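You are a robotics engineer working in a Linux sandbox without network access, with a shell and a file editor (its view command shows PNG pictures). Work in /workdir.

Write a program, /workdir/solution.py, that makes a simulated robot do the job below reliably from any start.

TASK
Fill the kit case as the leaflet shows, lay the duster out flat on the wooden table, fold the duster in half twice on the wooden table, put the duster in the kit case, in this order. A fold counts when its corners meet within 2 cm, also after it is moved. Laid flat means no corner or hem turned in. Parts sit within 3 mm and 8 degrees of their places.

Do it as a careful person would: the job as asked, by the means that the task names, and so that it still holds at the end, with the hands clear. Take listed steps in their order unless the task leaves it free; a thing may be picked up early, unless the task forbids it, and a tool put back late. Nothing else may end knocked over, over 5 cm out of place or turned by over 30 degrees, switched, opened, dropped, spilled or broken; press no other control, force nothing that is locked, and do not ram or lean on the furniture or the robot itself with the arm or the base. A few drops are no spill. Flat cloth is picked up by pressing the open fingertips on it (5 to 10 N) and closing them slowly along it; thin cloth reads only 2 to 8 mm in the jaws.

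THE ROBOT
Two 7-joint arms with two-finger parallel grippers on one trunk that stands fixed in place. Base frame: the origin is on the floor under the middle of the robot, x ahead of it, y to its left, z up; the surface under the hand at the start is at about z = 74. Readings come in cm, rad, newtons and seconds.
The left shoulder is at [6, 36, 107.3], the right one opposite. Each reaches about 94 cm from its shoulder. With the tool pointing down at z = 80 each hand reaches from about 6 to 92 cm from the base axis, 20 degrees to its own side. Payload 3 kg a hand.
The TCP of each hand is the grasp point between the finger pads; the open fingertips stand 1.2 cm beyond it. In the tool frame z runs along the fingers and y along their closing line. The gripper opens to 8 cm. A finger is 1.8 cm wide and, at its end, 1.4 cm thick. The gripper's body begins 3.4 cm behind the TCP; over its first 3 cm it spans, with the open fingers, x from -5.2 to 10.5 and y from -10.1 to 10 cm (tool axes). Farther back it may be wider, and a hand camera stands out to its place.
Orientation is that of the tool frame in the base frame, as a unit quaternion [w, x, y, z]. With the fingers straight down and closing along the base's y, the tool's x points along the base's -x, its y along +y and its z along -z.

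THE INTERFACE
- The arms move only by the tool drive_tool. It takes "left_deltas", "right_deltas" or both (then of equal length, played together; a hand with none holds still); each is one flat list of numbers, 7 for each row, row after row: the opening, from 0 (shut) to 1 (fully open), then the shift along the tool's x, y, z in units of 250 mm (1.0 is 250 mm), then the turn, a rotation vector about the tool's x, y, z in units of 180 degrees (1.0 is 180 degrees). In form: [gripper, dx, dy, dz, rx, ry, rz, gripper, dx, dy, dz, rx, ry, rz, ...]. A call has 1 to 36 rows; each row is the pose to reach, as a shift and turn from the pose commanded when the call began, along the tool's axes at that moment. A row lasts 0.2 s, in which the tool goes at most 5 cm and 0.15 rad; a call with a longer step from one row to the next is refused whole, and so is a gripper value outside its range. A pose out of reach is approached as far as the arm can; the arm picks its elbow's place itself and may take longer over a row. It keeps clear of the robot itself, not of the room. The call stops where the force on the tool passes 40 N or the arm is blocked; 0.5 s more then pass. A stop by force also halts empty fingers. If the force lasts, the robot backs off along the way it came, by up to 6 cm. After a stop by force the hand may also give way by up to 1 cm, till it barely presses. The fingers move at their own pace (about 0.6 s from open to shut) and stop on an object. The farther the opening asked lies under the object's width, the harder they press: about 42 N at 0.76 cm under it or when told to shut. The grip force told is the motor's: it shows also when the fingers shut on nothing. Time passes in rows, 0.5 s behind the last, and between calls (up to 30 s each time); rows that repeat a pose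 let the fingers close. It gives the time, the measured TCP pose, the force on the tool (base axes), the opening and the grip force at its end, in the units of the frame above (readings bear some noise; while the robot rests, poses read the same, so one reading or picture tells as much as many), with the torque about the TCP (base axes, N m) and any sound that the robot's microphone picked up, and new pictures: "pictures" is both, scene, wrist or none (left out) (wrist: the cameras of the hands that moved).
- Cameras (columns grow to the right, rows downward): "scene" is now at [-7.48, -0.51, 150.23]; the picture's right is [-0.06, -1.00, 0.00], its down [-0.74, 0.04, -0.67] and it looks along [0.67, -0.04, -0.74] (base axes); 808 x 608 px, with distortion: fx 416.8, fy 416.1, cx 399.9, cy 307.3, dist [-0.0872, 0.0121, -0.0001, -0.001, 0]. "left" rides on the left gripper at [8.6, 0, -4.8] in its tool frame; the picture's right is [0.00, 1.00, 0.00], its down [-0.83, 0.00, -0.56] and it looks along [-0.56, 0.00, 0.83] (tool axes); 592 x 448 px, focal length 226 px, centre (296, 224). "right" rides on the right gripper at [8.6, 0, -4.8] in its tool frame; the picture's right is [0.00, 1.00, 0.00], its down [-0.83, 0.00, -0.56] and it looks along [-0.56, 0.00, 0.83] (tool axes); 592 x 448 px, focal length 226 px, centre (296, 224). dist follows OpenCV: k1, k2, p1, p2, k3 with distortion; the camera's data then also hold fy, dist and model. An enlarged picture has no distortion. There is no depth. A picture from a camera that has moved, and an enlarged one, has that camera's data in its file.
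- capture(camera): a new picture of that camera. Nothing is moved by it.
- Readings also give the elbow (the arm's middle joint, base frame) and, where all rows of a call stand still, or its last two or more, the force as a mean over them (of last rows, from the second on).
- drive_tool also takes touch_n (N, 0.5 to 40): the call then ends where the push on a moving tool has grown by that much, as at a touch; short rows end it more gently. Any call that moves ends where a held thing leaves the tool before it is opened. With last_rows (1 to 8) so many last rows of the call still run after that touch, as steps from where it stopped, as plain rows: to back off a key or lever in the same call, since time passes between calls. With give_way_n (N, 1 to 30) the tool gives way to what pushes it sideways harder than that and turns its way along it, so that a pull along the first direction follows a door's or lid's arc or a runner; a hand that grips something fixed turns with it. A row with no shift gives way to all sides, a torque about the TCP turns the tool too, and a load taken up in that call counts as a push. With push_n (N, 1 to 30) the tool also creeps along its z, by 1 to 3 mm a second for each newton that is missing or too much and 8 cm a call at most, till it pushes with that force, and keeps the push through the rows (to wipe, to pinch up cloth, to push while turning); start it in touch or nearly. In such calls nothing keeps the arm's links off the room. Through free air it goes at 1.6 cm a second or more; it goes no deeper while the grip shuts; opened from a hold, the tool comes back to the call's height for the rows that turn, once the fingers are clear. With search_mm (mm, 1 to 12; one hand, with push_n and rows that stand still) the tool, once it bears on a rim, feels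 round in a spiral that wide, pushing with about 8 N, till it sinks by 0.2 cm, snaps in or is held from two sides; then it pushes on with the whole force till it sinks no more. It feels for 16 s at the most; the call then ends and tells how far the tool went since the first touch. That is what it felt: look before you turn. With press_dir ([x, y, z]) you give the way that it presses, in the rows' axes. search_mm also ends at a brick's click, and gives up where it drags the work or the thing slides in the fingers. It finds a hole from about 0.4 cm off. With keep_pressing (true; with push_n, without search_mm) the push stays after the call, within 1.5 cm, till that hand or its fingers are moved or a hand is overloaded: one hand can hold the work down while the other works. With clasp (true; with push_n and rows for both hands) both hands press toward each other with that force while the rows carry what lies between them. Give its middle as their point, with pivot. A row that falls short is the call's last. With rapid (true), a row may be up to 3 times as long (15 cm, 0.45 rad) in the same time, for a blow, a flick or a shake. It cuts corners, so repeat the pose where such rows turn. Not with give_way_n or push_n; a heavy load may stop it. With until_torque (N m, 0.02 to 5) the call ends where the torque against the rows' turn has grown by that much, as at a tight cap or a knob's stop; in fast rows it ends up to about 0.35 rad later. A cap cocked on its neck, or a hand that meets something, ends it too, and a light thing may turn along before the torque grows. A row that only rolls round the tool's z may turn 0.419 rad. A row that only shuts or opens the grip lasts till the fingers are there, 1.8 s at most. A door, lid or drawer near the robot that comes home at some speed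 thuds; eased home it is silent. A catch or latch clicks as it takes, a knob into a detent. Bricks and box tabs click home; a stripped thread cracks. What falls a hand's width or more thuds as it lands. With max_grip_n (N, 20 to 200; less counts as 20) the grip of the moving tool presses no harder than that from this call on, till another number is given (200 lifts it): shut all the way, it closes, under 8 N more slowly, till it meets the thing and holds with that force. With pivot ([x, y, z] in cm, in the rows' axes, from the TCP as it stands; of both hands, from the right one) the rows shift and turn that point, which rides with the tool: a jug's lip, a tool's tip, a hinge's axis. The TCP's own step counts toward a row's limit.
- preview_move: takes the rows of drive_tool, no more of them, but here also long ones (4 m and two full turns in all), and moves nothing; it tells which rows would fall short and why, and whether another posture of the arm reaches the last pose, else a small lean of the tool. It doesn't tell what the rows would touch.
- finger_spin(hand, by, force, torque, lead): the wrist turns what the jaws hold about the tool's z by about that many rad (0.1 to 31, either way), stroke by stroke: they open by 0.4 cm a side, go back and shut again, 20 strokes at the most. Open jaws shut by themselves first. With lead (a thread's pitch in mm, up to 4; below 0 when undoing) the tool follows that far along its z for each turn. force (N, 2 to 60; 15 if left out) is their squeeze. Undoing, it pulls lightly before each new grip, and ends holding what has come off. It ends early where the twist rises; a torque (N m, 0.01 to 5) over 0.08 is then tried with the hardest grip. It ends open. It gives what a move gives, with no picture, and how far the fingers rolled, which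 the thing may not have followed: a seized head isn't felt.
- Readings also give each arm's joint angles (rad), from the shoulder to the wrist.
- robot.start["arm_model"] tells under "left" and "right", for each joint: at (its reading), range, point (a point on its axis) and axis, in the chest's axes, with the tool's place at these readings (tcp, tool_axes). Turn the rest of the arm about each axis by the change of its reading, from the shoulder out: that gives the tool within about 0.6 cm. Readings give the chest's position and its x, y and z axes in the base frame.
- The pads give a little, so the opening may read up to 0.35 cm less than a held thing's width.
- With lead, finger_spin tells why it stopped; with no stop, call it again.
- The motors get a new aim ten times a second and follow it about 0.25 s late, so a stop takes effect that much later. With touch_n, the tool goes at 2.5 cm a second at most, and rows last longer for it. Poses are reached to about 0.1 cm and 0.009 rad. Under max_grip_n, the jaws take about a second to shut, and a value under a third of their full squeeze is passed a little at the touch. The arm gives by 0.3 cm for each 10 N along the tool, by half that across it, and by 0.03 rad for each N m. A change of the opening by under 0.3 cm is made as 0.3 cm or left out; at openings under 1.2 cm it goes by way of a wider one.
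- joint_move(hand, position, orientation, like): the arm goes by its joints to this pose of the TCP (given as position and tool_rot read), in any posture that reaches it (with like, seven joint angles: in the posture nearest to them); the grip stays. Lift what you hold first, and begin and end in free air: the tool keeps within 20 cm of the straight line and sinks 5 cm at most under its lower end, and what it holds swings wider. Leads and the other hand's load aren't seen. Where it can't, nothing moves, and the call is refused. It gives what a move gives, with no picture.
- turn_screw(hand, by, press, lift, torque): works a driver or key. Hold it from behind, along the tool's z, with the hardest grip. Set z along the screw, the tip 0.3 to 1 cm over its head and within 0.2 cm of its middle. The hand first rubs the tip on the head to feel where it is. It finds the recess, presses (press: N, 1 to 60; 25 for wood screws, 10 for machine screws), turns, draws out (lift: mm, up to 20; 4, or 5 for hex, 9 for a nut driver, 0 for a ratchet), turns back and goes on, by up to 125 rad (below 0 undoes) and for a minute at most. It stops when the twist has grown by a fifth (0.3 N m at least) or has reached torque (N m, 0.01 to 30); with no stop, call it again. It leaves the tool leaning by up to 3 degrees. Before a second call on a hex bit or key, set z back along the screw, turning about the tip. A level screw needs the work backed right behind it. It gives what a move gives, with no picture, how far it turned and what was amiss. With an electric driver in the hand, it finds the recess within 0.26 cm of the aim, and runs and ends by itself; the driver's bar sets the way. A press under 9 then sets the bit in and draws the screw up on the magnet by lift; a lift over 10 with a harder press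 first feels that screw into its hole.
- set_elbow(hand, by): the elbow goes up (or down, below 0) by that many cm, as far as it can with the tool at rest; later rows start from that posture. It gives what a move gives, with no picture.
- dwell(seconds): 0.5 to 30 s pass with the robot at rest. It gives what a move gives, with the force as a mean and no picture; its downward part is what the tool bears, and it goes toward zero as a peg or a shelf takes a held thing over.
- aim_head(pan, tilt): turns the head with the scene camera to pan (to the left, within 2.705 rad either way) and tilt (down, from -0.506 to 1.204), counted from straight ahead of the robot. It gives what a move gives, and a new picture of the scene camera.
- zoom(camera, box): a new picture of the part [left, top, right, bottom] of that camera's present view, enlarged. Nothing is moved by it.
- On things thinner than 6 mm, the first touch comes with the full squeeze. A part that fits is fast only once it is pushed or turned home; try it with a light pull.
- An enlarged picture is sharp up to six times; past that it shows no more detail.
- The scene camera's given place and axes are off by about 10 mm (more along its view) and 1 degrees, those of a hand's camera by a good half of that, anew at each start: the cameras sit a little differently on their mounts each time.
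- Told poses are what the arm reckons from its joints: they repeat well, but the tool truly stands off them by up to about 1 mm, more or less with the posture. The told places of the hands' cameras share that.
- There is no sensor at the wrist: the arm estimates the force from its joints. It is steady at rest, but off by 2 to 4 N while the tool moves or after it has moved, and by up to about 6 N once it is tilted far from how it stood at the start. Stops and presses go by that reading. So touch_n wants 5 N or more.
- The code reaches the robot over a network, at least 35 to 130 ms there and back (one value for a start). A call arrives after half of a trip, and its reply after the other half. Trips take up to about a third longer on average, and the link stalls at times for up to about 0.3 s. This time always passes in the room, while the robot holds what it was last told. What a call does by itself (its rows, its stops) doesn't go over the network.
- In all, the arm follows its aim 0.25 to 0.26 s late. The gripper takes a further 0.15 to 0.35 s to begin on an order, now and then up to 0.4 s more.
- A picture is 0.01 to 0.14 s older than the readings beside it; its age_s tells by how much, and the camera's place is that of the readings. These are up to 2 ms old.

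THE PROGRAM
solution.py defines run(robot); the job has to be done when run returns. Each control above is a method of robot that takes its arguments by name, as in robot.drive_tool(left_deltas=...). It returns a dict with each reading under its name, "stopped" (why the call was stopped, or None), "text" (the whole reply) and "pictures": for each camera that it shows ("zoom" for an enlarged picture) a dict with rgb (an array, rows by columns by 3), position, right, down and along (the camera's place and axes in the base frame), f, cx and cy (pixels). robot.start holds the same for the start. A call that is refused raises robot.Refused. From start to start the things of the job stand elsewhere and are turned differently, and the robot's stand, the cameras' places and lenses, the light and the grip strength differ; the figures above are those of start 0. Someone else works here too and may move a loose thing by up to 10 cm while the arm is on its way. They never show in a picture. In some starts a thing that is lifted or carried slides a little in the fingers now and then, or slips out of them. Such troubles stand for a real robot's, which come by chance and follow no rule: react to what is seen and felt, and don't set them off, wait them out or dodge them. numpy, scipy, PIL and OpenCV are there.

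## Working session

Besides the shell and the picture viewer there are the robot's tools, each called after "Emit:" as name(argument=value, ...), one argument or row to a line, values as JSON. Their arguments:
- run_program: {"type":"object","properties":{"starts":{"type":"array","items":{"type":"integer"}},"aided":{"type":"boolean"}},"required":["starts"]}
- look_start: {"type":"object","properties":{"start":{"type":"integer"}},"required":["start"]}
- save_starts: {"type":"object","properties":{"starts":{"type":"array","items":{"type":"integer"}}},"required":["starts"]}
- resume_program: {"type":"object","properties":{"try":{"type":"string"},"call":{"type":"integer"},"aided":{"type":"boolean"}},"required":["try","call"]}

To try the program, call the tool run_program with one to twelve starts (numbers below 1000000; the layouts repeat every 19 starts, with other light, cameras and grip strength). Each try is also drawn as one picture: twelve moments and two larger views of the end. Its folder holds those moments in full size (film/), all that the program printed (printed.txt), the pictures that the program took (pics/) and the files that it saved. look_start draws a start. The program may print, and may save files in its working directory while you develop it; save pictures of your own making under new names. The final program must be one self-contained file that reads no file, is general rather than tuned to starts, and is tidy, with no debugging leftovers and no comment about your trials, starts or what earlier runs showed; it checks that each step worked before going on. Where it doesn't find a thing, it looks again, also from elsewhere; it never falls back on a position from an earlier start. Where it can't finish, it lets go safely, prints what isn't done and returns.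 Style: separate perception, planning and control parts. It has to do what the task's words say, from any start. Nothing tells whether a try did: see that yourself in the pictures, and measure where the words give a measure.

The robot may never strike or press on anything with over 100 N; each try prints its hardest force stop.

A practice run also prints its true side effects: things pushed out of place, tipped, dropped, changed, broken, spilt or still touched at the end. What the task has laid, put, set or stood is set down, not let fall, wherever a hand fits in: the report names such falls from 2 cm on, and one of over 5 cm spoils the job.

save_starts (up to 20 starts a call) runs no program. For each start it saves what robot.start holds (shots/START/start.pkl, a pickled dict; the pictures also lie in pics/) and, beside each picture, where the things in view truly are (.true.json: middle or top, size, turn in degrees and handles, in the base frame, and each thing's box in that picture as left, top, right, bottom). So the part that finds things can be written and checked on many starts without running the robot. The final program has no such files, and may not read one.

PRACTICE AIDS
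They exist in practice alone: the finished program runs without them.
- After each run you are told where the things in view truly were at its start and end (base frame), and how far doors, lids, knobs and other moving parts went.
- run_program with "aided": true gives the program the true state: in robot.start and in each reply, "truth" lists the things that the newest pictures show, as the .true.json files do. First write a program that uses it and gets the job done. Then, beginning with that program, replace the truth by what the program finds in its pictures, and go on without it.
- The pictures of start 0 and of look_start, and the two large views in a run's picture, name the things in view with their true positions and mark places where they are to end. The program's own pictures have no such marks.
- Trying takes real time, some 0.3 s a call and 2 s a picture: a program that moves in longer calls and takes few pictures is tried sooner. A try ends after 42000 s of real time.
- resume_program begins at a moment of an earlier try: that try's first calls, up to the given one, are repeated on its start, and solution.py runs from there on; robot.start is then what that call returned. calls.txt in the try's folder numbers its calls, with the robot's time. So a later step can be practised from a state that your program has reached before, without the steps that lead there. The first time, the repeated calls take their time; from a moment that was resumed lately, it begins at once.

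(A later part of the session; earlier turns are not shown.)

```bash
cd /workdir; cat src/h_plan_duster.py
```

```text
# ---- plans for the duster

PINCH_Z = TABLE_Z + FINGERTIP + 0.2


def tipped(point, *angles):
    """The pose in which the middle between the fingertips is at a point."""
    return Pose(point - Pose((0, 0, 0), *angles).place([0, 0, FINGERTIP]), *angles)


class Pinch:
    """Where open fingertips close on the cloth: pressed on it, or with no `push`, from either side of it."""

    def __init__(self, site, yaw, pitch, opening, push=7.0, floor=TABLE_Z, roll=0.0):
        self.pose = resting(tipped(at(site, floor), yaw, pitch, roll), opening, floor + 0.15)
        self.opening, self.push = opening, push

    def shifted(self, shift):
        other = copy.copy(self)
        other.pose = self.pose.shifted(shift)
        return other

    def fingertips(self):
        """The corners of the two fingertips' ends."""
        half = self.opening / 2
        return self.pose.place([[[x, side * y, FINGERTIP] for x in (-0.9, 0.9) for y in (half, half + 1.4)]
                                for side in (-1, 1)])


def poses_of(pinches):
    return {hand: pinch.pose for hand, pinch in pinches.items()}


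class Pair:
    """Two hands that hold the duster between them, and move as one."""

    def __init__(self, step):
        across = (step["left"].position - step["right"].position)[:2]
        self.middle = (step["left"].position + step["right"].position)[:2] / 2
        self.span = float(np.linalg.norm(across))
        self.turn = wrap(bearing(across) - 90)
        self.angles = {hand: unwound(hand, step[hand]).angles - [self.turn, 0, 0] for hand in HANDS}

    def splayed(self, angle, lean):
        """The pair whose jaws close at this angle to the held edge, mirroring each other, and lean toward the robot."""
        pair = copy.copy(self)
        yaws = {hand: yaw - wrap(yaw - SIDE[hand] * angle, 180) for hand, (yaw, _, _) in self.angles.items()}
        pair.angles = {hand: np.array([yaw, *-lean * heading(yaw)]) for hand, yaw in yaws.items()}
        return pair

    def step(self, middle, z, span=None, turn=0.0):
        half = heading(90 + turn) * (self.span if span is None else span) / 2
        return {hand: leaned_into_reach(hand, Pose(at(middle + SIDE[hand] * half, z),
                                                   *self.angles[hand] + [turn, 0, 0]))
                for hand in HANDS}

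    def can_turn(self, middle, turn=0.0):
        """Whether both wrists get to this turn without unwinding."""
        return all(abs(self.angles[hand][0] + turn - WRIST_MIDDLE[hand]
                       - bearing(pose.position - SHOULDER[hand])) < 150
                   for hand, pose in self.step(middle, 100, None, turn).items())

    def swing(self, middle, low, high, turn=0.0):
        """Steps that lift the duster straight up to `low`, then carry and turn it on the way up."""
        return [self.step(self.middle + (middle - self.middle) * share, low + (high - low) * share ** 0.7,
                          None, self.turn + (turn - self.turn) * share) for share in np.linspace(0, 1, 6)]


def landed(step):
    """The step with the hands so low that their fingers can just open."""
    return {hand: resting(pose, 7.0, TABLE_Z + 0.45) for hand, pose in step.items()}


class Spread:
    """A plan to hold the duster up taut by two tips, and to draw it down on the table.

    The hands can lift it from any of the steps `holds`, and lay it through the (x, z) of `path`.
    That leaves `slack` cm of its length in wrinkles.
    """

    def __init__(self, pinches, holds, pair, lane, path, slack):
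        self.pinches, self.holds, self.held, self.pair = pinches, holds, holds[0], pair
        self.near, self.far = sorted(HANDS, key=lambda hand: pinches[hand].pose.position[0])
        self.in_turn = self.held[self.far] is not pinches[self.far].pose
        self.lane, self.path, self.slack = lane, path, slack
        self.way = np.sign(path[-1][0] - path[0][0])
        self.hang = np.array([min(path[0][0], path[-1][0]) + (16 if self.way > 0 else 12), lane])

    def lift(self):
        return Pair(self.held).swing(self.hang, 90, self.path[0][1])

    def stretched(self):
        return Pair(self.held).step(self.hang, self.path[0][1], min(Pair(poses_of(self.pinches)).span + 16, 44))

    def lay(self, span):
        places = [*self.path[:-2], *np.linspace(*self.path[-2:], 4)]
        steps = [self.pair.step((x, self.lane + max(span - 31, 0) / 2), z, span) for x, z in places]
        return steps[:-1] + [landed(steps[-1])]


class Fold:
    """A plan to lift the flat duster by its middle line, and to lay it down doubled round `centre`.

    The hanging halves are drawn in over the table's front edge, which brushes both backward.
    """
    OPENING = 5.5

    def __init__(self, pinches, front, centre):
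        self.pinches, self.front, self.centre = pinches, front, centre
        self.pair, self.length = Pair(poses_of(pinches)), HALF_FOLD - self.OPENING / 2

    def step(self, x, z):
        return self.pair.step(np.array([x, self.centre[1]]), z)

    def lift(self):
        z = PINCH_Z + self.length + 3.2
        return self.pair.swing(np.array([self.front + 5, self.centre[1]]), z, z) + [self.step(self.front - 2, z)]

    def lay(self):
        z, end = PINCH_Z + self.length - 3.5, self.centre[0] + self.length - HALF_FOLD / 2 + 0.7
        places = [(self.front - 2, z), *np.linspace((self.front + 9, z), (end, PINCH_Z + 0.9), 6)[:-1]]
        return [self.step(*place) for place in places] + [landed(self.step(end, PINCH_Z))]

    def push_over(self):
        """(step, opening) with which the jaws open on the move, so that the crease falls forward."""
        last = self.lay()[-1]
        return [({hand: pose.shifted([x, 0, up]) for hand, pose in last.items()}, opening)
                for x, up, opening in (*np.linspace((0, 0, 0), (4.5, 0.1, 3), 7)[1:],
                                       *np.linspace((4.5, 0.1, 3), (5.5, 5, 3), 5)[1:])]


def slant_of(corners):
    """How far the folded duster with these corners is turned from lying square to the table's edge."""
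    return bearing(corners[:2].sum(0) - corners[2:].sum(0) - perp(corners[1:3].sum(0) - corners[::3].sum(0)))


class Scoop:
    """A plan to take the folded duster by a corner that hangs over the table's front edge.

    The fingers point along the bearing `way`, and down. One of them comes up under the
    corner, and the other closes down on it.
    """
    OVERHANG, BITE, ROLL = 2.8, 2.9, 38

    def __init__(self, hand, front, corner, slant, way):
        self.hand, self.side = hand, np.sign(way)
        self.attitude = Pose((0, 0, 0), way - 90 * self.side, 0, self.ROLL * self.side)
        x = front - 0.35 - 0.9 * abs(heading(way)[1])
        self.entry = at(corner + heading(slant) * (x - corner[0]), TABLE_Z)
        self.held = self.entry[:2] + [0, self.side * self.BITE]      # the duster's point at the fingertips
        self.pitch = slant - 45 - way        # the hand's pitch when the diagonal of a square hangs plumb

    def step(self, under, up, opening=FULL_OPENING):
        """The step in which the lower fingertip is so far under the corner, and so far above the table."""
        fingertip = self.attitude.place([0, -self.side * opening / 2, FINGERTIP])
        return {self.hand: self.attitude.moved_to(self.entry + [0, self.side * under, up] - fingertip)}

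    def way_in(self):
        return [self.step(*place) for place in ((-3, 4), (-3, -3), (1.7, -3), (2.0, -1.2), (self.BITE, 0.6))]

    def closing(self):
        """(step, opening) with which the jaws shut, while the lower finger keeps its place under the cloth."""
        return [(self.step(self.BITE, 0.6 + (FULL_OPENING - opening) * 0.15, max(opening, 0.6)), opening)
                for opening in (*np.linspace(FULL_OPENING, 0.6, 9)[1:], 0.0)]

    def undoing(self):
        """(step, opening) with which the jaws lay the corner back, and leave it."""
        return self.closing()[-2::-1] + [(self.step(*place), FULL_OPENING) for place in ((1, 0), (-3, 0), (-3, 4))]

    def lift(self):
        """Steps that peel a square off the table along its diagonal."""
        start, inward = self.closing()[-1][0][self.hand].position, at(heading(-45), 0)
        return [{self.hand: leaned_into_reach(self.hand, Pose(start + inward * along + UP * up, 45, pitch, roll))}
                for along, up, pitch, roll in ((2, 5, self.pitch / 2, -30), (7, 13, self.pitch, -15),
                                               (14, 26, self.pitch, 0))]


class Turnover:
    """A plan to carry the right end of the duster, folded once, over on to its left end.

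    The left hand scoops its two corners, and the right hand pinches the end of the crease.
    The hands lean away from each other, since one arm has to pass behind the other.
    """
    # share of the way, height, the left hand's pitch and roll, the right hand's lean
    RISE = ((0.06, 3.5, -14, 30, 18), (0.2, 8, -20, 18, 22), (0.38, 11.8, -14, 8, 26), (0.5, 12.4, -8, 2, 27))
    FALL = ((0.6, 10.6, -2, -5, 27), (0.73, 7.8, 2, -14, 27), (0.88, 3.4, 2, -23, 24), (0.97, 0.8, 0, -25, 20),
            (1.0, 0.0, 0, -25, 19))
    RELEASE = 2.3                    # the left fingertips' height in the end; any lower, they crease the corners

    def __init__(self, front, corners, way):
        slant = slant_of(corners)
        inward, along = heading(slant), heading(slant + 90)
        self.scoop = Scoop("left", front, corners[3], slant, way)
        self.pinch = Pinch(corners[0] + along * 2.2 - inward * 1.95, slant + 180, -16, 5.0, 9.0, roll=-3)
        self.bite = np.array([inward, along]) @ (self.scoop.held - corners[3])
        self.starts = [pose.place([0, 0, FINGERTIP]) for pose in (self.scoop.closing()[-1][0]["left"], self.pinch.pose)]
        self.aim_at(corners[2], corners[1])

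    def aim_at(self, near, far):
        """Sets the places of the two corners of the end that stays."""
        self.near, self.far, self.slant = near, far, bearing(far - near)
        inward, self.along = heading(self.slant), heading(self.slant + 90)
        left = near + inward * (self.bite[0] - 0.95) - self.along * (self.bite[1] + 0.45)
        right = far - inward * 2.5 - self.along * 4.1
        self.ends = [at(left, TABLE_Z + self.RELEASE), at(right, TABLE_Z + 1.9)]

    def step(self, share, up, pitch, roll, lean):
        left, right = (start + (end - start) * share + UP * up for start, end in zip(self.starts, self.ends))
        return {"left": tipped(left, self.slant * min(2 * share, 1) - 0.85 * roll, pitch, roll),
                "right": leaned_into_reach("right", tipped(right, self.slant + 180, -lean))}

    def rise(self):
        return [self.step(*row) for row in self.RISE]

    def fall(self):
        return [self.step(*row) for row in self.FALL]

    def letting_go(self, hand):
        """(step, opening) with which a hand's rear finger lays over what the jaws have held upright."""
        length, up, roll = (3.5, 1.2, 0) if hand == "left" else (6.0, 0.5, -15)
        pose = self.fall()[-1][hand]
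        moves = [(share, up * share) for share in np.linspace(0, 1, 3 + int(length))[1:]]
        moves += [(1, up + more) for more in (1, 2, 3.5)]
        return [({hand: tipped(pose.place([0, 0, FINGERTIP]) + at(self.along * length * share, z),
                               *pose.angles + [0, 0, roll * share])}, min(length * share, 3.0)) for share, z in moves]


def hems(sheet):
    """(cost, tip, tip) of the stretches of the outline that may be hems, counter-clockwise.

    The duster's own corners stand far out and are pointed. A hem runs fairly straight
    between them, and shows its full length once the duster lies mostly open.
    """
    ends = [sheet.tip_at(tip.index + way * int(run / OUTLINE_STEP - 3))
            for tip in sheet.tips if tip.crisp for way, run in zip((-1, 1), tip.runs)]
    ends = [end for end in ends if dist(end.place, sheet.tip_near(end.place).place) > 4]
    found, openness = [], np.clip((sheet.area - 500) / 300, 0, 1)
    for a, b in itertools.permutations(sheet.tips + ends, 2):
        excess, count = dist(a.place, b.place) - DUSTER_SIDE, (b.index - a.index) % len(sheet.outline)
        if -14 < excess < 3 and count < len(sheet.outline) / 2:
            doubt = sum(np.clip(tip.angle - 92, 0, 50) / 27 - dist(tip.place, sheet.middle) / 7.2 for tip in (a, b))
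            misfit = min(sheet.bulge(sheet.stretch(a.index, count)), 8) + openness * max(-0.8 - excess, 0)
            found.append((3 + doubt + 0.28 * misfit + 3.7 * max(excess - 0.3 - 0.7 * openness, 0), a, b))
    return found


def side_of(a, b):
    """Where the hem from tip a to tip b lies: 0 on the far side, 1 left, -1 right, 2 next to the robot."""
    facing = wrap(bearing(b.place - a.place) - 90)
    return 2 if abs(facing) > 125 else int(np.sign(facing)) * int(abs(facing) > 45)


def likely_corners(sheet):
    """The tips: first those that stand out like the duster's own corners and lie near the robot."""
    return cheapest((max(tip.angle, 90) - 40 * tip.crisp - 4 * np.clip(min(tip.runs), 10, 20)
                     - 2 * dist(tip.place, sheet.middle) + tip.place[0], tip) for tip in sheet.tips)


def kite_flank(sheet, head):
    """The point on the side of the trailing end, after the duster was dragged by `head`."""
    spokes = sheet.outline - head.place
    reach = np.linalg.norm(spokes, axis=1)
    aside = np.abs(spokes @ perp(unit(spokes[reach.argmax()])))
    return sheet.tip_at(int(np.where(reach > min(DUSTER_SIDE, reach.max() - 3), aside, -1).argmax()))


class DusterPlanner:
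    """Works out where the hands take the duster, and where they lay it down."""

    def __init__(self, table, case):
        self.table, self.case = table, case
        self.obstacles = fixtures(table) + case_solids(case) + [
            Solid.box(case.place([ROW_X, 0], TABLE_Z), [3.0, 10.0, 10.0], about(UP, case.yaw))]
        self.case_side = case.place([CASE_HALF, CASE_HALF * [-1, 1]])[:, 1].max()
        self.lane = max(self.case_side + 20, 0.0)
        # the slant and the y of its right end with which the duster, folded once, suits both arms
        self.strip_slant = -np.clip(56.5 - 1.3 * table.front, 11, 24)
        self.strip_end = max(self.case_side + 4.2 - 0.31 * self.strip_slant,
                             np.interp(table.front, (25, 30, 45), (-10.5, -16, -16)))
        self.refused = []            # (hand, pose) of pinches that the arms couldn't get to

    # ---- pinching

    def allows(self, pinches):
        """Whether the hands fit at these pinches, with their fingertips on the table."""
        step = poses_of(pinches)
        if any(hand in step and dist(step[hand].position, pose.position) < 2
               and dist(step[hand].axes, pose.axes) < 0.15 for hand, pose in self.refused):
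            return False
        return (all(self.table.holds(pinch.fingertips(), -0.3).all()
                    and is_free(self.obstacles, {hand: pinch.pose}, pinch.opening)
                    for hand, pinch in pinches.items())
< truncated lines 295-309 >
...ols.product((0, -15, 15), (0, 180)):
            aside = 0.55 * np.sign(skew) * np.sin(np.radians(tip.angle))
            for more in np.arange(0, leeway + 0.1, 1.25):
                site = tip.place + tip.inward * (depth + more) - perp(tip.inward) * aside
                choice = self.easiest(hand, (Pinch(site, bearing(tip.inward) + skew + flip, pitch, opening,
                                                   floor=self.case.floor(site)) for pitch in (0, -12, 12, -24, 24)))
                if choice:
                    cost = abs(skew) / 8 + 2 * more + choice[0] + (wrist_turn(hand, choice[1].pose) / 150) ** 2
                    choices.append((cost, choice[1]))
                    break
        for _, pinch in choices:
            if max(sheet.depth(corners).max() for corners in pinch.fingertips()) < 0.25:
                pinch.push = 0.0
        return choices

    # ---- laying flat

    def drag(self, hand):
        """Steps that hang the duster from one hand and draw it out along the table, to the left."""
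        x, y = max(self.table.front + 16, 46), np.clip(self.case_side + 10, -16, self.table.left - 52)
        places = ((x, y, 123), (x, y + 3, 118), (x, y + 24, 94), (x, y + 45, PINCH_Z + 1))
        if hand == "right":
            places = ((x - 4, self.lane - 5, 116), (x, self.lane, 100), (x, self.lane + 12, PINCH_Z + 2))
        return [{hand: leaned_into_reach(hand, Pose(place, WRIST_MIDDLE[hand]))} for place in places]

    def holds(self, pinches, may_swing):
        """The steps from which both hands can lift the duster.

        Where the arms would be in each other's way, the far hand first swings its tip aside, by more and more.
        """
        step = poses_of(pinches)
        near, far = sorted(HANDS, key=lambda hand: step[hand].position[0])
        pair, moves = Pair(step), [(0, 0)]
        if may_swing and abs(pair.turn) > 40:
            moves += itertools.product(np.sign(pair.turn) * np.array([-25, -45, -60, -75]), (1.0, 4.5))
        for swing, stretch in moves:
            held = dict(step)
            if swing:
                spoke = heading(bearing(step[far].position - step[near].position) + swing)
                spoke *= min(pair.span, 24) + stretch
                held[far] = leaned_into_reach(far, Pose(at(step[near].position[:2] + spoke, PINCH_Z + 6),
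                                                        *step[far].angles + [swing, 0, 0]))
            if is_free(self.obstacles, {far: held[far]}) and all(
                    arms_gap(step, 2.5) > 0.6 for step in (held, *Pair(held).swing(pair.middle, 90, 100)[:3])):
                yield held

    def spread(self, sheet, a, b, is_hem, leeway=5.0):
        """The best plan to spread the duster from two tips, or None.

        A hem is laid with the same face up, since turning it over twists its corners. Where that
        allows, it is drawn away from the robot, so that the table's edge wipes the trailing hem open.
        What may not be a hem has cloth on both sides of the hands, and is kept farther from that edge.
        """
        away = is_hem and side_of(a, b) != 2
        margin = 1.7 if away or (is_hem and sheet.area > 480) else 7.0 if is_hem else 9.0
        tips = (b, a) if away or b.place[1] > a.place[1] else (a, b)
        turn, across = wrap(bearing(tips[0].place - tips[1].place) - 90), perp(unit(b.place - a.place))
        options = cheapest((first + second + sum(abs(wrap(pinch.pose.yaw - turn)) for pinch in (left, right)) / 120,
                            {"left": left, "right": right}) for (first, left), (second, right) in itertools.product(
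                                *(self.pinches(hand, sheet, tip, leeway) for hand, tip in zip(HANDS, tips))))
        hang = (self.table.front + 14, self.lane)
        options = (pinches for pinches in options if Pair(poses_of(pinches)).can_turn(hang))
        for pinches in itertools.islice(options, 8):
            holds, inset = list(self.holds(pinches, away)), abs((Pair(poses_of(pinches)).middle - a.place) @ across)
            plan = holds and self.fit_spread(pinches, holds, away, np.clip(inset, 1.2, 3.0), margin)
            if plan:
                return plan
        return None

    def path(self, lane, away, inset, margin, slack):
        """The (x, z) through which the hands lay the duster between the table's edge and the leaflet."""
        front, back = self.table.front, self.table.clear_to(lane - 19, lane + 19) - 0.7
        margin = max(min(back - front - DUSTER_SIDE - 0.5, 3.5), margin)
        length = DUSTER_SIDE - inset
        z, first = PINCH_Z + length, min(back, front + 42)
        if away:
            return [(front - 3, z + 3), (front - 3, z - 7), (front + margin + 7.5, z - 7),
                    (front + margin + length - slack, PINCH_Z)]
        return [(first, z + 4), (first - 0.5, z), (first - 4, z - 1.5), (front + margin + inset, PINCH_Z)]

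    def fit_spread(self, pinches, holds, away, inset, margin):
        """The plan that takes the duster from these pinches clear of the room, or None."""
        for slack, (splay, lean), lane in itertools.product(
                (0, 2, 4) if away else (0,), ((45, 0), (25, 0), (25, 12), (0, 0), (0, 12), (0, 22), (60, 0)),
                self.lane + np.array([0, 5])):
            path = self.path(lane, away, inset, margin, slack)
            pair = Pair(poses_of(pinches)).splayed(splay if away else -splay, lean)
            if all(pair.can_turn(np.array([x, lane])) for x, _ in path):
                plan = Spread(pinches, holds, pair, lane, path, slack)
                *steps, last = plan.lay(DUSTER_SIDE - 2.5)
                if is_free(self.obstacles, last, 7.0) and all(
                        is_free(self.obstacles, step) for step in steps[:2] + plan.lift()[1::2]):
                    return plan
        return None

    def fetch(self, tip, length):
        """(hand, press, shift) of a stroke that slides a tip so far toward the middle of the work space, or None."""
        shift = at(unit([self.table.front + 16, self.lane] - tip.place) * length, 0)
        hands = sorted(HANDS, key=lambda hand: dist(SHOULDER[hand][:2], tip.place))
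        for inside, hand in itertools.product((3.3, 5.5, 8), hands):
            press = self.stroke(hand, tip.place + tip.inward * inside, shift)
            if press:
                return hand, press, shift
        return None

    def fetches(self, sheet, tips):
        """The shortest strokes after which the hem between two tips can be taken well; None if there are none.

        A tip that needn't move has no stroke.
        """
        strokes = [{0: None, **{length: self.fetch(tip, length) for length in (4.5, 8, 11)}} for tip in tips]
        for lengths in sorted(itertools.product(*strokes), key=sum)[:12]:
            chosen = [options[length] for options, length in zip(strokes, lengths)]
            if all(stroke or not length for stroke, length in zip(chosen, lengths)):
                moved = [tip.shifted(stroke[2][:2] * 0.8) if stroke else tip for tip, stroke in zip(tips, chosen)]
                if self.spread(sheet, *moved, True, 0.0):
                    return chosen
        return None

    def stroke(self, hand, site, shift):
        """The press of shut fingertips on a site, from which they are free to slide by `shift`; or None.

        They stand as upright as they can, since near the shoulder a leaning hand judders on the table.
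        """
        for pitches, yaws in itertools.product(((0, 8, -8), (16, -16)), ((0, 180), (30, -30, 60, -60, 90, -90))):
            choice = self.easiest(hand, (Pinch(site, yaw, pitch, 0.0, 6.0) for yaw in yaws for pitch in pitches), shift)
            if choice:
                return choice[1]
        return None

    def smoothing(self, sheet):
        """(presses, shifts) that draw the corners of a nearly flat duster out square, two at a time."""
        corners = sheet.quadrilateral()
        middle = corners.mean(0)
        turn = np.mean([wrap(bearing(corner - middle) - 45, 90) for corner in corners])
        spokes = heading(turn - 45 + 90 * np.arange(4)).T
        tips = np.array([max(corner, sheet.outline[(sheet.outline @ spoke).argmax()], key=spoke.dot)
                         for corner, spoke in zip(corners, spokes)])
        square = spokes * (DUSTER_SIDE + 0.4) / np.sqrt(2)
        back = self.table.clear_to(middle[1] - 19, middle[1] + 19)
        middle[0] = min(max(middle[0], self.table.front + 1 + square[:, 0].max()), back - 1.5 - square[:, 0].max())
        shifts, strokes = middle + square - tips, []
        for way, ends in sorted(((1, [1, 0]), (-1, [2, 3])), key=lambda hem: hem[0] * shifts[hem[1], 0].sum()):
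            ends = dict(zip(HANDS, ends))
            pulls = {hand: np.array([way * max(way * shifts[k, 0], 0), shifts[k, 1], 0]) for hand, k in ends.items()}
            presses = {hand: self.stroke(hand, tips[k] - spokes[k] * 2.7, pulls[hand]) for hand, k in ends.items()}
            if all(presses.values()) and self.allows(presses):
                strokes.append((presses, pulls))
        return strokes

    # ---- folding

    def first_fold(self, corners, trailing):
        """The plan for the flat duster with these corners, or None.

        The middle line is measured from the hem that trailed, since that one lies without slack.
        """
        ends = {}
        for hand, far, near in (("right", *corners[[0, 3]]), ("left", *corners[[1, 2]])):
            slack = np.clip(DUSTER_SIDE - dist(far, near), 0, 1.2)
            ends[hand] = (far + near) / 2 + unit(near - far) * trailing * slack / 2
        across = unit(ends["left"] - ends["right"])
        choices = {hand: self.easiest(hand, (Pinch(end - SIDE[hand] * across * 1.3, bearing(-SIDE[hand] * across),
                                                   pitch, Fold.OPENING) for pitch in (0, 8, 14)))
                   for hand, end in ends.items()}
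        pinches = {hand: choice[1] for hand, choice in choices.items() if choice}
        if len(pinches) < 2 or not self.allows(pinches):
            return None
        for x, y in itertools.product((14, 12.5, 16), (0, 3, -3, 6)):
            plan = Fold(pinches, self.table.front, np.array([self.table.front + x, self.strip_end + HALF_FOLD + y]))
            if plan.pair.can_turn(plan.centre) and all(
                    is_free(self.obstacles, step, 3.0) for step in plan.lift()[-2:] + plan.lay()):
                return plan
        return None

    def slide(self, corners, k, goal, slant, sites, opening, leeway):
        """(presses, shifts, turn) that slide the folded duster till its k-th corner is at `goal`, with this slant.

        None if it lies so within `leeway`, and nothing if the hands can't press on their `sites`.
        """
        turn = slant - slant_of(corners)
        if np.all(np.abs([*(goal - corners[k]), turn]) < leeway * np.array([1, 3.5, 6])):
            return None
        shifts = {hand: at(goal + about(UP, turn)[:2, :2] @ (site - corners[k]) - site, 0)
                  for hand, site in sites.items()}
        choices = {hand: self.easiest(hand, (Pinch(site, slant - turn, pitch, opening) for pitch in (0, 8, -8)),
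                                      shifts[hand]) for hand, site in sites.items()}
        return ({hand: choice[1] for hand, choice in choices.items()}, shifts, turn) if all(choices.values()) else ()

    def slide_half(self, corners, offset, leeway):
        inward, along = heading(slant_of(corners)), heading(slant_of(corners) + 90)
        sites = {"left": corners[2] + inward * 5.5 - along * 4, "right": corners[3] + inward * 5.5 + along * 4}
        goal = [self.table.front - Scoop.OVERHANG + 0.055 * (self.strip_slant + 11), self.strip_end]
        return self.slide(corners, 3, goal + offset, self.strip_slant, sites, 3.0, leeway)

    def slide_quarter(self, corners, offset, leeway):
        site = corners.mean(0) - heading(slant_of(corners)) * 2
        y = np.clip(corners[2, 1] - offset[1], self.case_side + 20, self.strip_end + 26)
        return self.slide(corners, 2, [self.table.front - Scoop.OVERHANG, y] + offset, 0.0, {"left": site}, 6.5, leeway)

    def turnovers(self, corners):
        """The plans to fold the duster the second time, the best first."""
        plans = (Turnover(self.table.front, corners, way) for way in (58, 64, 70))
        return [plan for plan in plans if self.allows({"right": plan.pinch})]

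    # ---- putting it away

    def scoops(self, corners):
        """The plans to take the folded duster by its four overhanging corners, the best first."""
        return [Scoop("right", self.table.front, corners[2], slant_of(corners), way) for way in (-58, -64, -70)]

    def in_tray(self, along, up, pitch, roll, opening=0.0):
        """A step over the tray's diagonal, in which the hand keeps as much of its pitch as it has room for."""
        place = self.case.place(TRAY_MIDDLE + heading(-45) * along, TRAY_Z + up)
        poses = [leaned_into_reach("right", Pose(place, self.case.yaw + 45, less, roll))
                 for less in np.linspace(pitch, 0, 8)]
        return {"right": max(poses, key=lambda pose: min(clearance(self.obstacles, pose, opening), 0.6))}

    def stow(self, scoop):
        """Steps that lay the hanging duster in the tray, from its far right corner to its near left."""
        return [self.in_tray(along, up, scoop.pitch, roll) for along, up, roll in (
            (9, 28, 0), (9, 22, 0), (3, 17, -8), (-3, 10.5, -15), (-6.8, 5, -15), (-7.2, 2.7, -15))]

    def leave(self, scoop):
        """(step, opening) with which the upper finger lays the held corners over, and the hand leaves the tray."""
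        places = [*np.linspace((-7.2, 2.7, -15, 0), (-10, 4.4, -10, 4), 7)[1:],
                  *np.linspace((-10, 4.4, -10, 4), (-12, 9, 0, 4), 6)[1:]]
        return [(self.in_tray(along, up, scoop.pitch / 2, roll, opening), opening)
                for along, up, roll, opening in places]

    # ---- checking

    def views(self, target, way, slope):
        """Steps in which a hand's camera looks down on a target along `way`, at this slope from upright."""
        options = []
        for hand, distance, aside in itertools.product(HANDS, (26, 33, 40), (0, -25, 25)):
            pose = Pose((0, 0, 0), bearing(way) + aside, 0)
            pose = pose.moved_to(target + at(-way * slope, 1) * distance / np.hypot(slope, 1) - pose.place(CAMERA))
            if is_free(self.obstacles, {hand: pose}, FULL_OPENING):
                cost = strain(hand, pose) + abs(aside) / 25 + dist(pose.position, SHOULDER[hand]) / 30 + distance / 20
                options.append((cost, {hand: pose}))
        return cheapest(options)

    def is_stowed(self, sheet):
        """Whether this is the outline of the duster lying neatly folded on the tray's floor."""
        inside = np.abs(self.case.local(sheet.outline) - TRAY_MIDDLE) < TRAY_HALF + 0.5
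        return bool(inside.all()) and sheet.is_quarter(0.7)
```

```bash
cd /workdir; cat src/g_room.py | sed -n 1,140p; cat dev/seq.py | head -60
```

```text
# =====================================================================================
# Planning
# =====================================================================================
# A step is a dict that gives a pose for one hand or for both.

SHOULDER = {hand: np.array([6.0, 36.0 * SIDE[hand], 107.3]) for hand in HANDS}
WRIST_MIDDLE = {"left": -50.0, "right": 45.0}    # the middle of each wrist's range of yaw
FULL_OPENING = 8.0
CAMERA = np.array([8.6, 0.0, -4.8])              # in the tool's frame
WALL_GAP, SILL_DEPTH, SILL_HEIGHTS = 0.8, 2.8, (99.4, 103.6)


def cheapest(choices):
    """The things of (cost, thing) pairs, the cheapest first."""
    return [thing for _, thing in sorted(choices, key=lambda choice: choice[0])]


def box_points(low, high, spacing=1.2):
    """Points all over the faces of a box."""
    ticks = [np.linspace(a, b, int(np.ceil((b - a) / spacing)) + 1) for a, b in zip(low, high)]
    points = np.stack(np.meshgrid(*ticks), -1).reshape(-1, 3)
    return points[np.any((points == low) | (points == high), axis=1)]


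HAND_BODY = np.vstack([
    box_points((-2.3, -10.2, -5.0), (2.3, 10.2, -3.4)),
    box_points((-3.2, -10.2, -10.2), (3.2, 10.2, -5.0)),
    box_points((-2.6, -10.2, -15.0), (2.6, 10.2, -10.2), 2.4),
    box_points((-5.2, -2.0, -8.6), (-2.0, 2.0, -4.4)),
    box_points((3.0, -1.7, -7.6), (11.0, 1.7, -3.4)),
    [[5 * np.cos(a), 5 * np.sin(a), z] for a in np.arange(0, 6.2, 0.4) for z in range(-26, -10, 3)]])
FINGER = np.vstack([box_points((-0.9, 0.0, -1.0), (0.9, 1.4, FINGERTIP), 0.5),
                    box_points((-1.05, 0.6, -3.4), (1.05, 2.5, -1.0), 0.6)])


def finger_points(opening):
    finger = FINGER + [0, opening / 2, 0]
    return np.vstack([finger, finger * [1, -1, 1]])


def resting(pose, opening, z):
    """The pose, raised or lowered so that the fingers reach down to z."""
    return pose.shifted(UP * (z - pose.place(finger_points(opening))[:, 2].min()))


def wrist_turn(hand, pose):
    """The pose's yaw, counted from the middle of the wrist's range."""
    return wrap(pose.yaw - bearing(pose.position - SHOULDER[hand]) - WRIST_MIDDLE[hand])


def unwound(hand, pose):
    """The same pose, its yaw told as the wrist reaches it."""
    middle = bearing(pose.position - SHOULDER[hand]) + WRIST_MIDDLE[hand]
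    return Pose(pose.position, middle + wrist_turn(hand, pose), *pose.angles[1:])


def arm_stretch(hand, pose):
    """The distance from the shoulder to the wrist: 20 with the arm folded, 72 with it straight."""
    x, y, z = (pose.place([0, 0, -20.7]) - SHOULDER[hand]) @ pose.axes
    return float(np.hypot(np.hypot(x, y) - 8.8, z))


def arm_joints(hand, pose):
    """The places of the elbow when it is up, of the wrist, and of the top of the hand."""
    shoulder, top = SHOULDER[hand], pose.place([0, 0, -20.7])
    inward = (shoulder - top) @ pose.axes
    wrist = top + pose.axes[:, :2] @ unit(inward[:2]) * 8.8
    way, length = unit(wrist - shoulder), min(dist(wrist, shoulder), 71.9)
    along = (32.7 ** 2 - 39.3 ** 2 + length ** 2) / (2 * length)
    elbow = shoulder + way * along + unit(UP - way * way[2]) * np.sqrt(max(32.7 ** 2 - along ** 2, 0))
    return elbow, wrist, top


def wrist_bend(hand, pose):
    """The angle between the forearm and the fingers. Under 14 the wrist locks, and the arm moves roughly."""
    elbow, wrist, top = arm_joints(hand, pose)
    outward, fingers = at(unit((top - SHOULDER[hand])[:2]), 0), pose.axes[:, 2]
    steeper = np.subtract(*(bearing([-way[2], way @ outward]) for way in (wrist - elbow, fingers))) - 12.1
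    return float(np.hypot(max(steeper, 0), np.degrees(np.arcsin(fingers @ np.cross(UP, outward)))))


def strain(hand, pose):
    """How awkward a pose is for the arm: 0 when it is easy, a few when it is barely possible."""
    return ((wrist_turn(hand, pose) / 140) ** 4 + max(arm_stretch(hand, pose) - 66, 0) / 3
            + max(19 - wrist_bend(hand, pose), 0) / 6)


def reaches(hand, pose):
    return 23 < arm_stretch(hand, pose) < 70.5 and abs(wrist_turn(hand, pose)) < 152


def pulled_into_reach(hand, pose):
    """The pose, shifted toward the shoulder as far as the arm needs."""
    back = at(unit((SHOULDER[hand] - pose.position)[:2]), 0)
    while arm_stretch(hand, pose) > 69 and dist(pose.position[:2], SHOULDER[hand][:2]) > 40:
        pose = pose.shifted(back)
    return pose


def leaned_into_reach(hand, pose):
    """The pose, leaning toward the shoulder or away from it as little as the arm needs."""
    axis, rated = np.cross(UP, SHOULDER[hand] - pose.position), []
    for lean in sorted(range(-36, 37, 2), key=abs):
        leaned = pose.turned(axis, lean)
        beyond = max(abs(arm_stretch(hand, leaned) - 46.75) - 22.25, 0)
        if not beyond and wrist_bend(hand, leaned) > 15 and lean < 12:
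            return leaned
        rated.append((beyond, leaned))
    return cheapest(rated)[0]


def interpolated(start, steps, length, turn):
    """Steps from `start` on that are at most `length` cm and `turn` degrees apart."""
    fine = []
    for step in steps:
        legs = {hand: (unwound(hand, start[hand]), unwound(hand, step.get(hand, start[hand])))
                for hand in start}
        count = 1 + int(max(max(dist(a.position, b.position) / length,
                                (0.3 * np.abs(a.angles - b.angles).sum()
                                 + 0.7 * dist(a.angles, b.angles)) / turn) for a, b in legs.values()))
        fine += [{hand: a.toward(b, (k + 1) / count) for hand, (a, b) in legs.items()}
                 for k in range(count)]
        start = fine[-1]
    return fine


class Solid:
    """A convex obstacle, given by points on its faces and their outward normals."""

    def __init__(self, faces):
        self.normals = np.array([unit(normal) for _, normal in faces])
        self.offsets = np.array([point @ unit(normal) for point, normal in faces])

    @staticmethod
    def box(middle, half, axes):
        return Solid([(middle + sign * axes[:, k] * half[k], sign * axes[:, k])
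                      for k in range(3) for sign in (-1, 1)])

import glob,re,sys
for d in sorted(glob.glob(f'runs/{sys.argv[1]}_*'),key=lambda d:int(d.split('start')[1].split('_')[0])):
    out=[]; folded=False
    for l in open(d+'/log.txt'):
        m=re.match(r'LOOK (\d+) (\S+) t (\S+) .* area (\d+) short (\S+)',l); w=l.split()
        if m: out.append({'toward':'t','away':'a','smooth':'s','fetch':'f','drag':'D','fold1':'F','fold2':'F','stow':'G','stowed':'T'}.get(m[2],'')+m[4]+(f'/{m[5]}' if int(m[4])>1055 else '')+(f'@{float(m[3]):.0f}' if m[2] in ('x','unfold') else ''))
        elif l.startswith('LAY') and '-v' in sys.argv: out.append('['+w[3]+('*' if w[5]=='2' else '')+(f'~{w[7]}' if w[7]!='0' else '')+']')
        elif l.startswith('INSERT'): out.append('i' if w[1]=='True' else 'INSFAIL')
        elif l.startswith('TAKE False'): out.append('TAKEFAIL')
        elif l.startswith('ASIDE'): out.append('ASIDE')
        elif l.startswith('CARRYFAIL'): out.append('CF')
        elif l.startswith('NOPINCH'): out.append('NP')
        elif l.startswith('REL look'):
            v=float(re.search(r'max (\S+)',l)[1])
            if v>20: r=eval(re.search(r'(\[\[.*\]\])',l)[1]); v=max(sum(a*a for a in r[0])**.5, sum((a-b)**2 for a,b in zip(r[1],r[2]))**.5)
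            out[-1]+='{%.1f}'%v
        elif l.startswith('SCOOP'): out.append('sc'+w[4] if w[2]=='True' else 'NOSCOOP')
        elif l.startswith('GAP'): out.append('g'+w[3])
        elif l.startswith('TURNOVER'): out.append('OVER')
        elif l.startswith('AIM False'): out.append('NOAIM')
        elif l.startswith('STOWED'): out.append(w[1].upper()+'@%.0f'%float(w[2]))
        elif l.startswith('Traceback'): out.append('CRASH')
        elif 'REFUSED' in l: out.append('REF')
    print(d.split('start')[1]+':',' '.join(out).replace('] ',']').replace('i i','ii').replace('i i','ii'))
```

```bash
cd /workdir; cat src/m_place.py; cat src/i_plan_kit.py
```

```text
class Workplace:
    """The robot at its table: surveys it, and takes the hands about it."""
    LOOKOUTS = ((40, -34), (52, -18), (50, -48))
    RACK_VIEWS = {"right": ((-4, 2, 94, 0, 10), (-6, -2, 100, 70, 10), (-6, 3, 100, -80, 10)),
                  "left": ((-12, 20, 104, -30, 0), (-8, 24, 108, -90, 0), (-6, 24, 104, -140, 0))}
    CASE_VIEWS = ((6, -6, -90), (-3, -11, 0), (16, -6, -60), (-3, 16, 0), (-12, 0, -90))

    def __init__(self, robot):
        self.arms, self.eyes = Arms(robot), Eyes(robot)
        self.case = self.table = None

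    # ---- getting about

    def park(self, hand):
        """A pose in which a hand is out of the other's way and view."""
        if hand == "left":
            return Pose((34, 42, 112))
        return Pose((28, -42 if self.case is None else self.case.middle[1] - 13, 114))

    def make_room_for(self, hand):
        other = HANDS[1 - HANDS.index(hand)]
        if not self.arms.is_at({other: self.park(other)}):
            self.go({other: self.park(other)})

    def go(self, goal, onward=(), opening=None):
        """Takes hands to a step by a free way: directly, from above, or from their parking places."""
        arms = self.arms
        over = {hand: leaned_into_reach(hand, pose.raised_to(max(pose.position[2], 104)))
                for hand, pose in goal.items()}
        arms.rise(goal, min(88, *(pose.position[2] for pose in goal.values())))
        if arms.travel(goal, onward, opening):
            return True
        for retreat in (False, True):
            arms.rise(goal, 104)
            for hand in goal if retreat else ():
                arms.travel({hand: self.park(hand)})
                arms.untangle(hand, self.park(hand))
            if arms.travel(over, [goal, *onward], opening) and arms.move(goal):
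                return True
        return False

    def approach(self, step, opening, height=84):
        """Takes open hands down on a step from above."""
        above, near = ({hand: pose.raised_to(z(pose)) for hand, pose in step.items()}
                       for z in (lambda pose: height, lambda pose: pose.position[2] + 2.5))
        return (self.go(above, [step], opening) and self.arms.move(near, pace=3.0)
                and self.arms.move(step, pace=1.3))

    def hop(self, goal, opening=None):
        """Takes the right hand over the things on the table to a pose; True if it arrives."""
        start, middle = self.arms.pose("right"), self.case.place([-3, -4])
        for height in (94, 104):
            up, down = ([leaned_into_reach("right", higher) for higher in climb(
                self.table, pose, height - pose.position[2]) if pose.position[2] < height] for pose in (start, goal))
            leaving, coming = (leaned_into_reach("right", pose.moved_to(at(middle, height))) for pose in (start, goal))
            for first, detour in itertools.product((up, []), ([], [leaving], [coming], [leaving, coming])):
                steps = [{"right": pose} for pose in (*first, *detour, *down[::-1], goal)]
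                if self.arms.can_follow(steps):
                    return self.arms.move(*steps, opening=opening)
        return False

    def stand_clear(self):
        """Sets down by touch what a hand may still hold, and takes both hands up."""
        arms = self.arms
        for hand in HANDS:
            if arms.opening[hand] == 0 and arms.width(hand) > 0.08:
                arms.move({hand: resting(arms.pose(hand), FULL_OPENING, TABLE_Z + 0.5)}, pace=0.5, touch_n=6)
                arms.jaws([hand], min(arms.width(hand) + 2.5, FULL_OPENING))
        arms.rise(HANDS, 96, pace=2.0)

    # ---- surveying

    def case_views(self):
        """Pictures of the case and its surroundings, from one side after another."""
        for x, y, yaw in self.CASE_VIEWS:
            if self.hop(pulled_into_reach("right", Pose(self.case.place([x, y], 109), yaw, 5)), FULL_OPENING):
                yield self.eyes.look("right")

    def remeasure_case(self, picture, empty):
        """Takes up the place of the case from a picture; False if that doesn't show it."""
        rough, match = match_outline(picture.above_fingers(), self.case)
        if match <= 0.55:
            return False
        case = refine_case(self.eyes.enlarge("right", picture, rough.rack_corners(), 1.0), rough, empty)
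        self.case = case or self.case
        return bool(case)

    def find_case(self):
        for x, y in self.LOOKOUTS:
            self.go({"left": self.park("left"), "right": Pose((x, y, 114))})
            case, match = match_rack(self.eyes.look("right"), (x - 5, y - 41), (x + 60, y + 34),
                                     0.25, range(-30, 31, 5))
            if match > 0.7:
                return case
        raise Unfinished("the kit case can't be found")

    def overview(self):
        """Pictures of the whole table from both hands."""
        x, y = self.case.middle
        self.go({"left": Pose((x - 3, y + 45, 116), 0, 5),
                 "right": pulled_into_reach("right", Pose((x, y + 3, 112), 0, 10))})
        return {hand: self.eyes.look(hand) for hand in HANDS}

    def rack_views(self, hand):
        """Traced pictures of the empty rack from several sides."""
        views = []
        self.make_room_for(hand)
        for x, y, z, yaw, pitch in self.RACK_VIEWS[hand]:
            pose = Pose(self.case.place([ROW_X + x, y], z), yaw, pitch)
            self.arms.move({hand: pulled_into_reach(hand, pose)})
            views.append(self.rack_view(hand, self.eyes.look(hand)))
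        return views

    def rack_view(self, hand, picture):
        picture = self.eyes.enlarge(hand, picture, self.case.rack_corners(), 2.0)
        return picture, trace_rack(picture, self.case)

    def survey(self):
        """Finds the case and the table, and how the cameras sit on the hands."""
        for _ in range(3):
            self.eyes.mount = {hand: np.zeros(6) for hand in HANDS}
            self.case = self.find_case()
            overview = self.overview()
            views = {"right": [self.rack_view("right", overview["right"])] + self.rack_views("right"),
                     "left": self.rack_views("left")}
            views = {hand: [view for view in views[hand] if view[1]] for hand in HANDS}
            if len(views["right"]) < 3 or len(views["left"]) < 2:
                continue
            right, self.case, misfit = calibrate(views["right"], self.case)
            left, _, other_misfit = calibrate(views["left"], self.case, fixed=True)
            self.eyes.mount = {"left": left, "right": right}
            self.table = Table([overview[hand].remounted(self.eyes.mount[hand]) for hand in HANDS])
            if self.table.found and max(misfit, other_misfit) < 0.04:
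                self.arms.obstacles = fixtures(self.table) + case_solids(self.case)
                return
        raise Unfinished("the table and the case can't be measured")


# ---- plans for the parts of the kit

EXIT = 9.5                           # how far a part is lifted, to clear the others


def part_solid(part):
    if part.kind.round and part.tilt < 10:
        return Post(part.foot, part.kind.half[0], part.foot[2] + part.kind.height)
    return Solid.box(part.middle, [*part.kind.half, part.kind.height / 2], part.axes)


def part_points(part):
    """Points all over a part."""
    kind = part.kind
    points = box_points([*-kind.half, 0], [*kind.half, kind.height])
    if kind.round:
        points[:, :2] *= kind.half[0] / np.maximum(np.hypot(*points[:, :2].T), kind.half[0])[:, None]
    return part.place(points)


def climb(table, pose, up):
    """Poses that lead up from a pose, and away from the wall as far as the window sill needs."""
    poses = []
    for height in np.linspace(0, up, max(int(np.ceil(up / 3.2)), 1) + 1)[1:]:
        _, y, z = pose.shifted(UP * height).place(HAND_BODY).T
        nearest = y[z > SILL_HEIGHTS[0] - 1].min(initial=np.inf)
        poses.append(pose.shifted([0, max(table.right + SILL_DEPTH + 1 - nearest, 0), height]))
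    return poses


class Transfer:
    """A plan to take a part with the hand at `grasp`, and to bring it to `goal`."""
    MARGIN = 1.8                     # how much wider than the part the fingers come down on it

    def __init__(self, part, grasp, goal=None):
        self.part, self.grasp, self.goal = part, grasp, goal
        self.in_socket = goal is not None and goal.tilt < 45 and goal.foot[2] > TRAY_Z + 0.5
        self.width = part.width(grasp.axes[:, 1])
        off_centre = abs(grasp.axes[:, 1] @ np.cross(part.axes[:, 2], np.cross(grasp.position - part.foot,
                                                                               part.axes[:, 2])))
        self.opening = min(self.width + self.MARGIN + 2 * off_centre, FULL_OPENING)

    def corrected(self, part):
        """The same plan for the part where it really is."""
        return Transfer(part, self.part.bring(self.grasp, part), self.goal)


class KitPlanner:
    """Works out how the right hand takes a part and brings it to its socket."""
    PITCHES = (0, -8, -15, -22, -30, -38, 10, 20, 32, 44)
    ROOMY = 1.6                      # more clearance than this is of no further use

    def __init__(self, table, case, loose, seated, failed):
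        self.table, self.case, self.loose, self.failed = table, case, loose, failed
        self.parts = loose + [self.seat(kind) for kind in seated]

    def seat(self, kind, turn=0.0):
        """The part as it stands in its socket."""
        return Part(kind, self.case.socket(kind.name, SOCKET_Z), about(UP, self.case.yaw + turn))

    def seats(self, kind):
        return [self.seat(kind, turn) for turn in range(0, 360, 30 if kind.round else 180)]

    def obstacles(self, kind=None):
        return fixtures(self.table) + case_solids(self.case) + [
            part_solid(part) for part in self.parts if part.kind is not kind]

    def cost(self, obstacles, pose, opening):
        """How awkward it is to come down to a pose; infinite if the hand doesn't fit."""
        if not (reaches("right", pose) and reaches("right", pose.shifted(UP * EXIT))):
            return np.inf
        room = min(clearance(obstacles, pose, opening), self.ROOMY)
        for higher in climb(self.table, pose, EXIT) if room > 0.25 else ():
            _, aside, up = higher.position - pose.position
            room = min(room, clearance(obstacles, higher, opening), 0.9 + up / 4 - aside)
        tried = sum(dist(pose.position, other.position) < 1.5 and dist(pose.axes, other.axes) < 0.6
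                    for other in self.failed)
        return np.inf if room < 0.25 else 3 * (self.ROOMY - room) ** 2 + strain("right", pose) + 4 * tried

    def allows(self, plan):
        return self.cost(self.obstacles(plan.part.kind), plan.grasp, plan.opening) < np.inf

    def grasp_choices(self, part):
        """For each way of holding a standing part, (cost, pose) of the grasps that give it."""
        kind, yaw = part.kind, bearing(part.axes[:, 0])
        rolls = (0,) if 46 < dist(part.foot[:2], SHOULDER["right"][:2]) < 74 else (0, -9, 9)
        for pitch, height in itertools.product(self.PITCHES, kind.grips):
            site, cost = part.place([0, 0, height]), abs(pitch) / 25 + (height - kind.grips[0]) / 3
            lean = np.radians(pitch)
            if (kind.height - height) * np.cos(lean) + 0.8 * abs(np.sin(lean)) > 3.05:
                continue
            elif kind.round:
                yield [(cost + abs(roll) / 4, Pose(site, turn, pitch, roll))
                       for turn in range(0, 360, 15) for roll in rolls]
            else:
                for (more, skew), flip in itertools.product(((0, 90), (0.5, 0), (2, 72), (2, 108)), (0, 180)):
                    yield [(cost + more, Pose(site, yaw + skew + flip, pitch))]

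    def lying_choices(self, part):
        """The same for a part that lies. A hand that leans toward its top can stand it up."""
        kind, yaw = part.kind, bearing(part.axes[:, 2])
        heights = (kind.height - 1.2, kind.height - 2.4, kind.height / 2)
        aside = np.cross(UP, part.axes[:, 2]) * (FULL_OPENING - Transfer.MARGIN - 2 * kind.half[0]) / 2
        variants = [(0, 0, 0)]
        if kind.round:
            variants += [(-18, 0, 0), (18, 0, 0), *itertools.product([0], (-1, 1), (0, -12, 12))]
        for pitch, height, flip in itertools.product((0, -20, 20, 32, 44), heights, (0, 180)):
            site = part.place([0, 0, height]) + UP * (1.4 if part.width(UP) > 5 else 0)
            poses = [(abs(skew) / 9 + abs(shift) + abs(roll) / 6,
                      Pose(site + aside * shift, yaw + flip + skew, pitch, roll)) for skew, shift, roll in variants]
            if clearance([part_solid(part)], poses[0][1], 2 * FULL_OPENING) > 0.1:
                yield [(cost + abs(pitch) / 50, max(pose, resting(pose, 5.0, self.case.floor(site) + 0.2),
                                                    key=lambda pose: pose.position[2])) for cost, pose in poses]

    def grasps(self, part):
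        """(cost, pose) of the best grasp for each way in which the hand can hold the part."""
        obstacles = self.obstacles(part.kind)
        best = (min(((cost + self.cost(obstacles, pose, Transfer(part, pose).opening), pose)
                     for cost, pose in choices), key=lambda choice: choice[0])
                for choices in (self.lying_choices if part.tilt > 45 else self.grasp_choices)(part))
        return [(cost, pose) for cost, pose in best if cost < np.inf]

    def spare_goals(self, part, lying=False):
        """The part at each free spot beside the case, in the attitudes in which it may be left there."""
        kind = part.kind
        spots = [self.case.place([x, CASE_HALF[1] + y], TABLE_Z) for x, y in ((0, 9), (-7, 9), (0, 15), (-7, 17))]
        spots = [spot for spot in spots
                 if all(dist(spot[:2], other.middle[:2]) > 7 for other in self.loose if other.kind is not kind)]
        if lying:
            turned = [part.turned(about(UP, yaw - bearing(part.axes[:, 2])), part.middle) for yaw in (0, 30)]
            return [goal.shifted(spot + UP * (part.middle[2] - self.case.floor(part.middle)) - goal.middle)
                    for goal in turned for spot in spots[2:]]
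        return [goal.shifted(spot - goal.foot) for goal in self.seats(kind) for spot in spots]

    def best_transfer(self, part, grasps, goals):
        """(cost, plan) of the least awkward transfer to one of the goals."""
        obstacles, best = self.obstacles(part.kind), (np.inf, None)
        for (cost, grasp), goal in itertools.product(sorted(grasps, key=lambda choice: choice[0]), goals):
            if part.gripped(grasp).axes[:, 2] @ -grasp.axes[:, 2] < 0.3 and goal.tilt < 45:
                continue             # the hand would have to lie level
            plan, put = Transfer(part, grasp, goal), part.gripped(grasp).bring(grasp, goal)
            cost += abs(wrist_turn("right", put) - wrist_turn("right", grasp)) / 400
            if cost < best[0]:
                best = min(best, (cost + self.cost(obstacles, put, plan.width + 0.8), plan), key=lambda pair: pair[0])
        return best

    def transfer(self, part):
        """The plan that brings the part to its socket, or else to a spot where it is easier to take."""
        grasps = self.grasps(part)
        cost, plan = self.best_transfer(part, grasps, self.seats(part.kind) if part.tilt < 45 else [])
        other_cost, other = self.best_transfer(part, grasps, self.spare_goals(part) if cost > 5 else [])
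        if other_cost + 3 < cost:
            return other
        return plan or self.best_transfer(part, grasps, self.spare_goals(part, True) if part.tilt > 45 else [])[1]

    def low_ways(self, part, start, end):
        """Lists of steps from one pose to another on which the held part stays low, the lowest first."""
        obstacles = self.obstacles(part.kind)

        def is_clear(pose):
            points = part_points(part.carried(start, pose))
            return (points[:, 2].min() > TABLE_Z + 1.5 and min(other.distance(points) for other in obstacles) > 1.0
                    and reaches("right", pose) and wrist_bend("right", pose) > 15
                    and clearance(obstacles, pose, 3.0) > 0.5)

        for up in (0, 3.1, 6.3):
            way = [{"right": pose} for pose in (*climb(self.table, start, up), end)]
            if all(is_clear(step["right"]) for step in interpolated({"right": start}, way, 1.5, 8.0)[1:]):
                yield way

    def can_slide(self, part, shift):
        """Whether a lying part meets nothing and stays on its floor when it is shifted."""
        obstacles, points = self.obstacles(part.kind), part_points(part)
        start, *later = (min(obstacle.distance(points + shift * share) for obstacle in obstacles)
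                         for share in np.linspace(0, 1, 6))
        return (min(later) > min(start, 0.3) - 0.15 and self.table.holds(points + shift, 0.5).all()
                and self.case.floor(part.middle + shift) == self.case.floor(part.middle))

    def stroke(self, part, site, shift):
        """The pose from which shut fingertips best press on a site of the part and slide by `shift`, or None."""
        obstacles = self.obstacles(part.kind)
        poses = [Pose(site, yaw, pitch) for yaw in range(0, 360, 15) for pitch in (0, -12, -22, -30, 15, 30)]
        poses = [pose.shifted(site - pose.place([-0.9 * np.sign(pose.angles[1]), 0, FINGERTIP])) for pose in poses]
        cost, pose = min(((abs(pose.angles[1]) / 15 + self.cost(obstacles, pose, 0.0)
                           + self.cost(obstacles, pose.shifted(shift), 0.0), pose) for pose in poses),
                         key=lambda choice: choice[0])
        return pose if cost < np.inf else None

    def nudge(self, part):
        """(pose, shift) of a stroke that draws a lying part toward the nearest spot where it can be taken, or None.

        Across its axis a round part rolls: half as far as the fingertips go, and only a little at a time.
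        """
        kind, axis, aside = part.kind, part.axes[:, 2], np.cross(UP, part.axes[:, 2])
        for along, across in cheapest((np.hypot(along, across * (2.5 if kind.round else 1)), (along, across))
                                      for along in (0, -4, 4, -7, 7, -11, 11, -15, 15)
                                      for across in (0, -2, 2, -4, 4, -7, 7))[1:]:
            shift = axis * along + aside * across
            if self.can_slide(part, shift) and self.transfer(part.shifted(shift)):
                site = part.place([0, 0, 3.0]) + UP * part.width(UP) / 2
                if kind.round and across:
                    site, shift = site - aside * np.sign(across) * 0.4, (shift + aside * across) * 1.2 / abs(across)
                pose = self.stroke(part, site, shift)
                if pose:
                    return pose, shift
        return None

    def make_way_for(self, part):
        """The plan that takes the nearest neighbour of a part that is hemmed in to a spare spot, or None."""
        neighbours = cheapest((dist(other.middle, part.middle), other) for other in self.loose if other is not part)
        return next(filter(None, (self.best_transfer(other, self.grasps(other), self.spare_goals(other))[1]
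                                  for other in neighbours if dist(other.middle, part.middle) < 16)), None)
```

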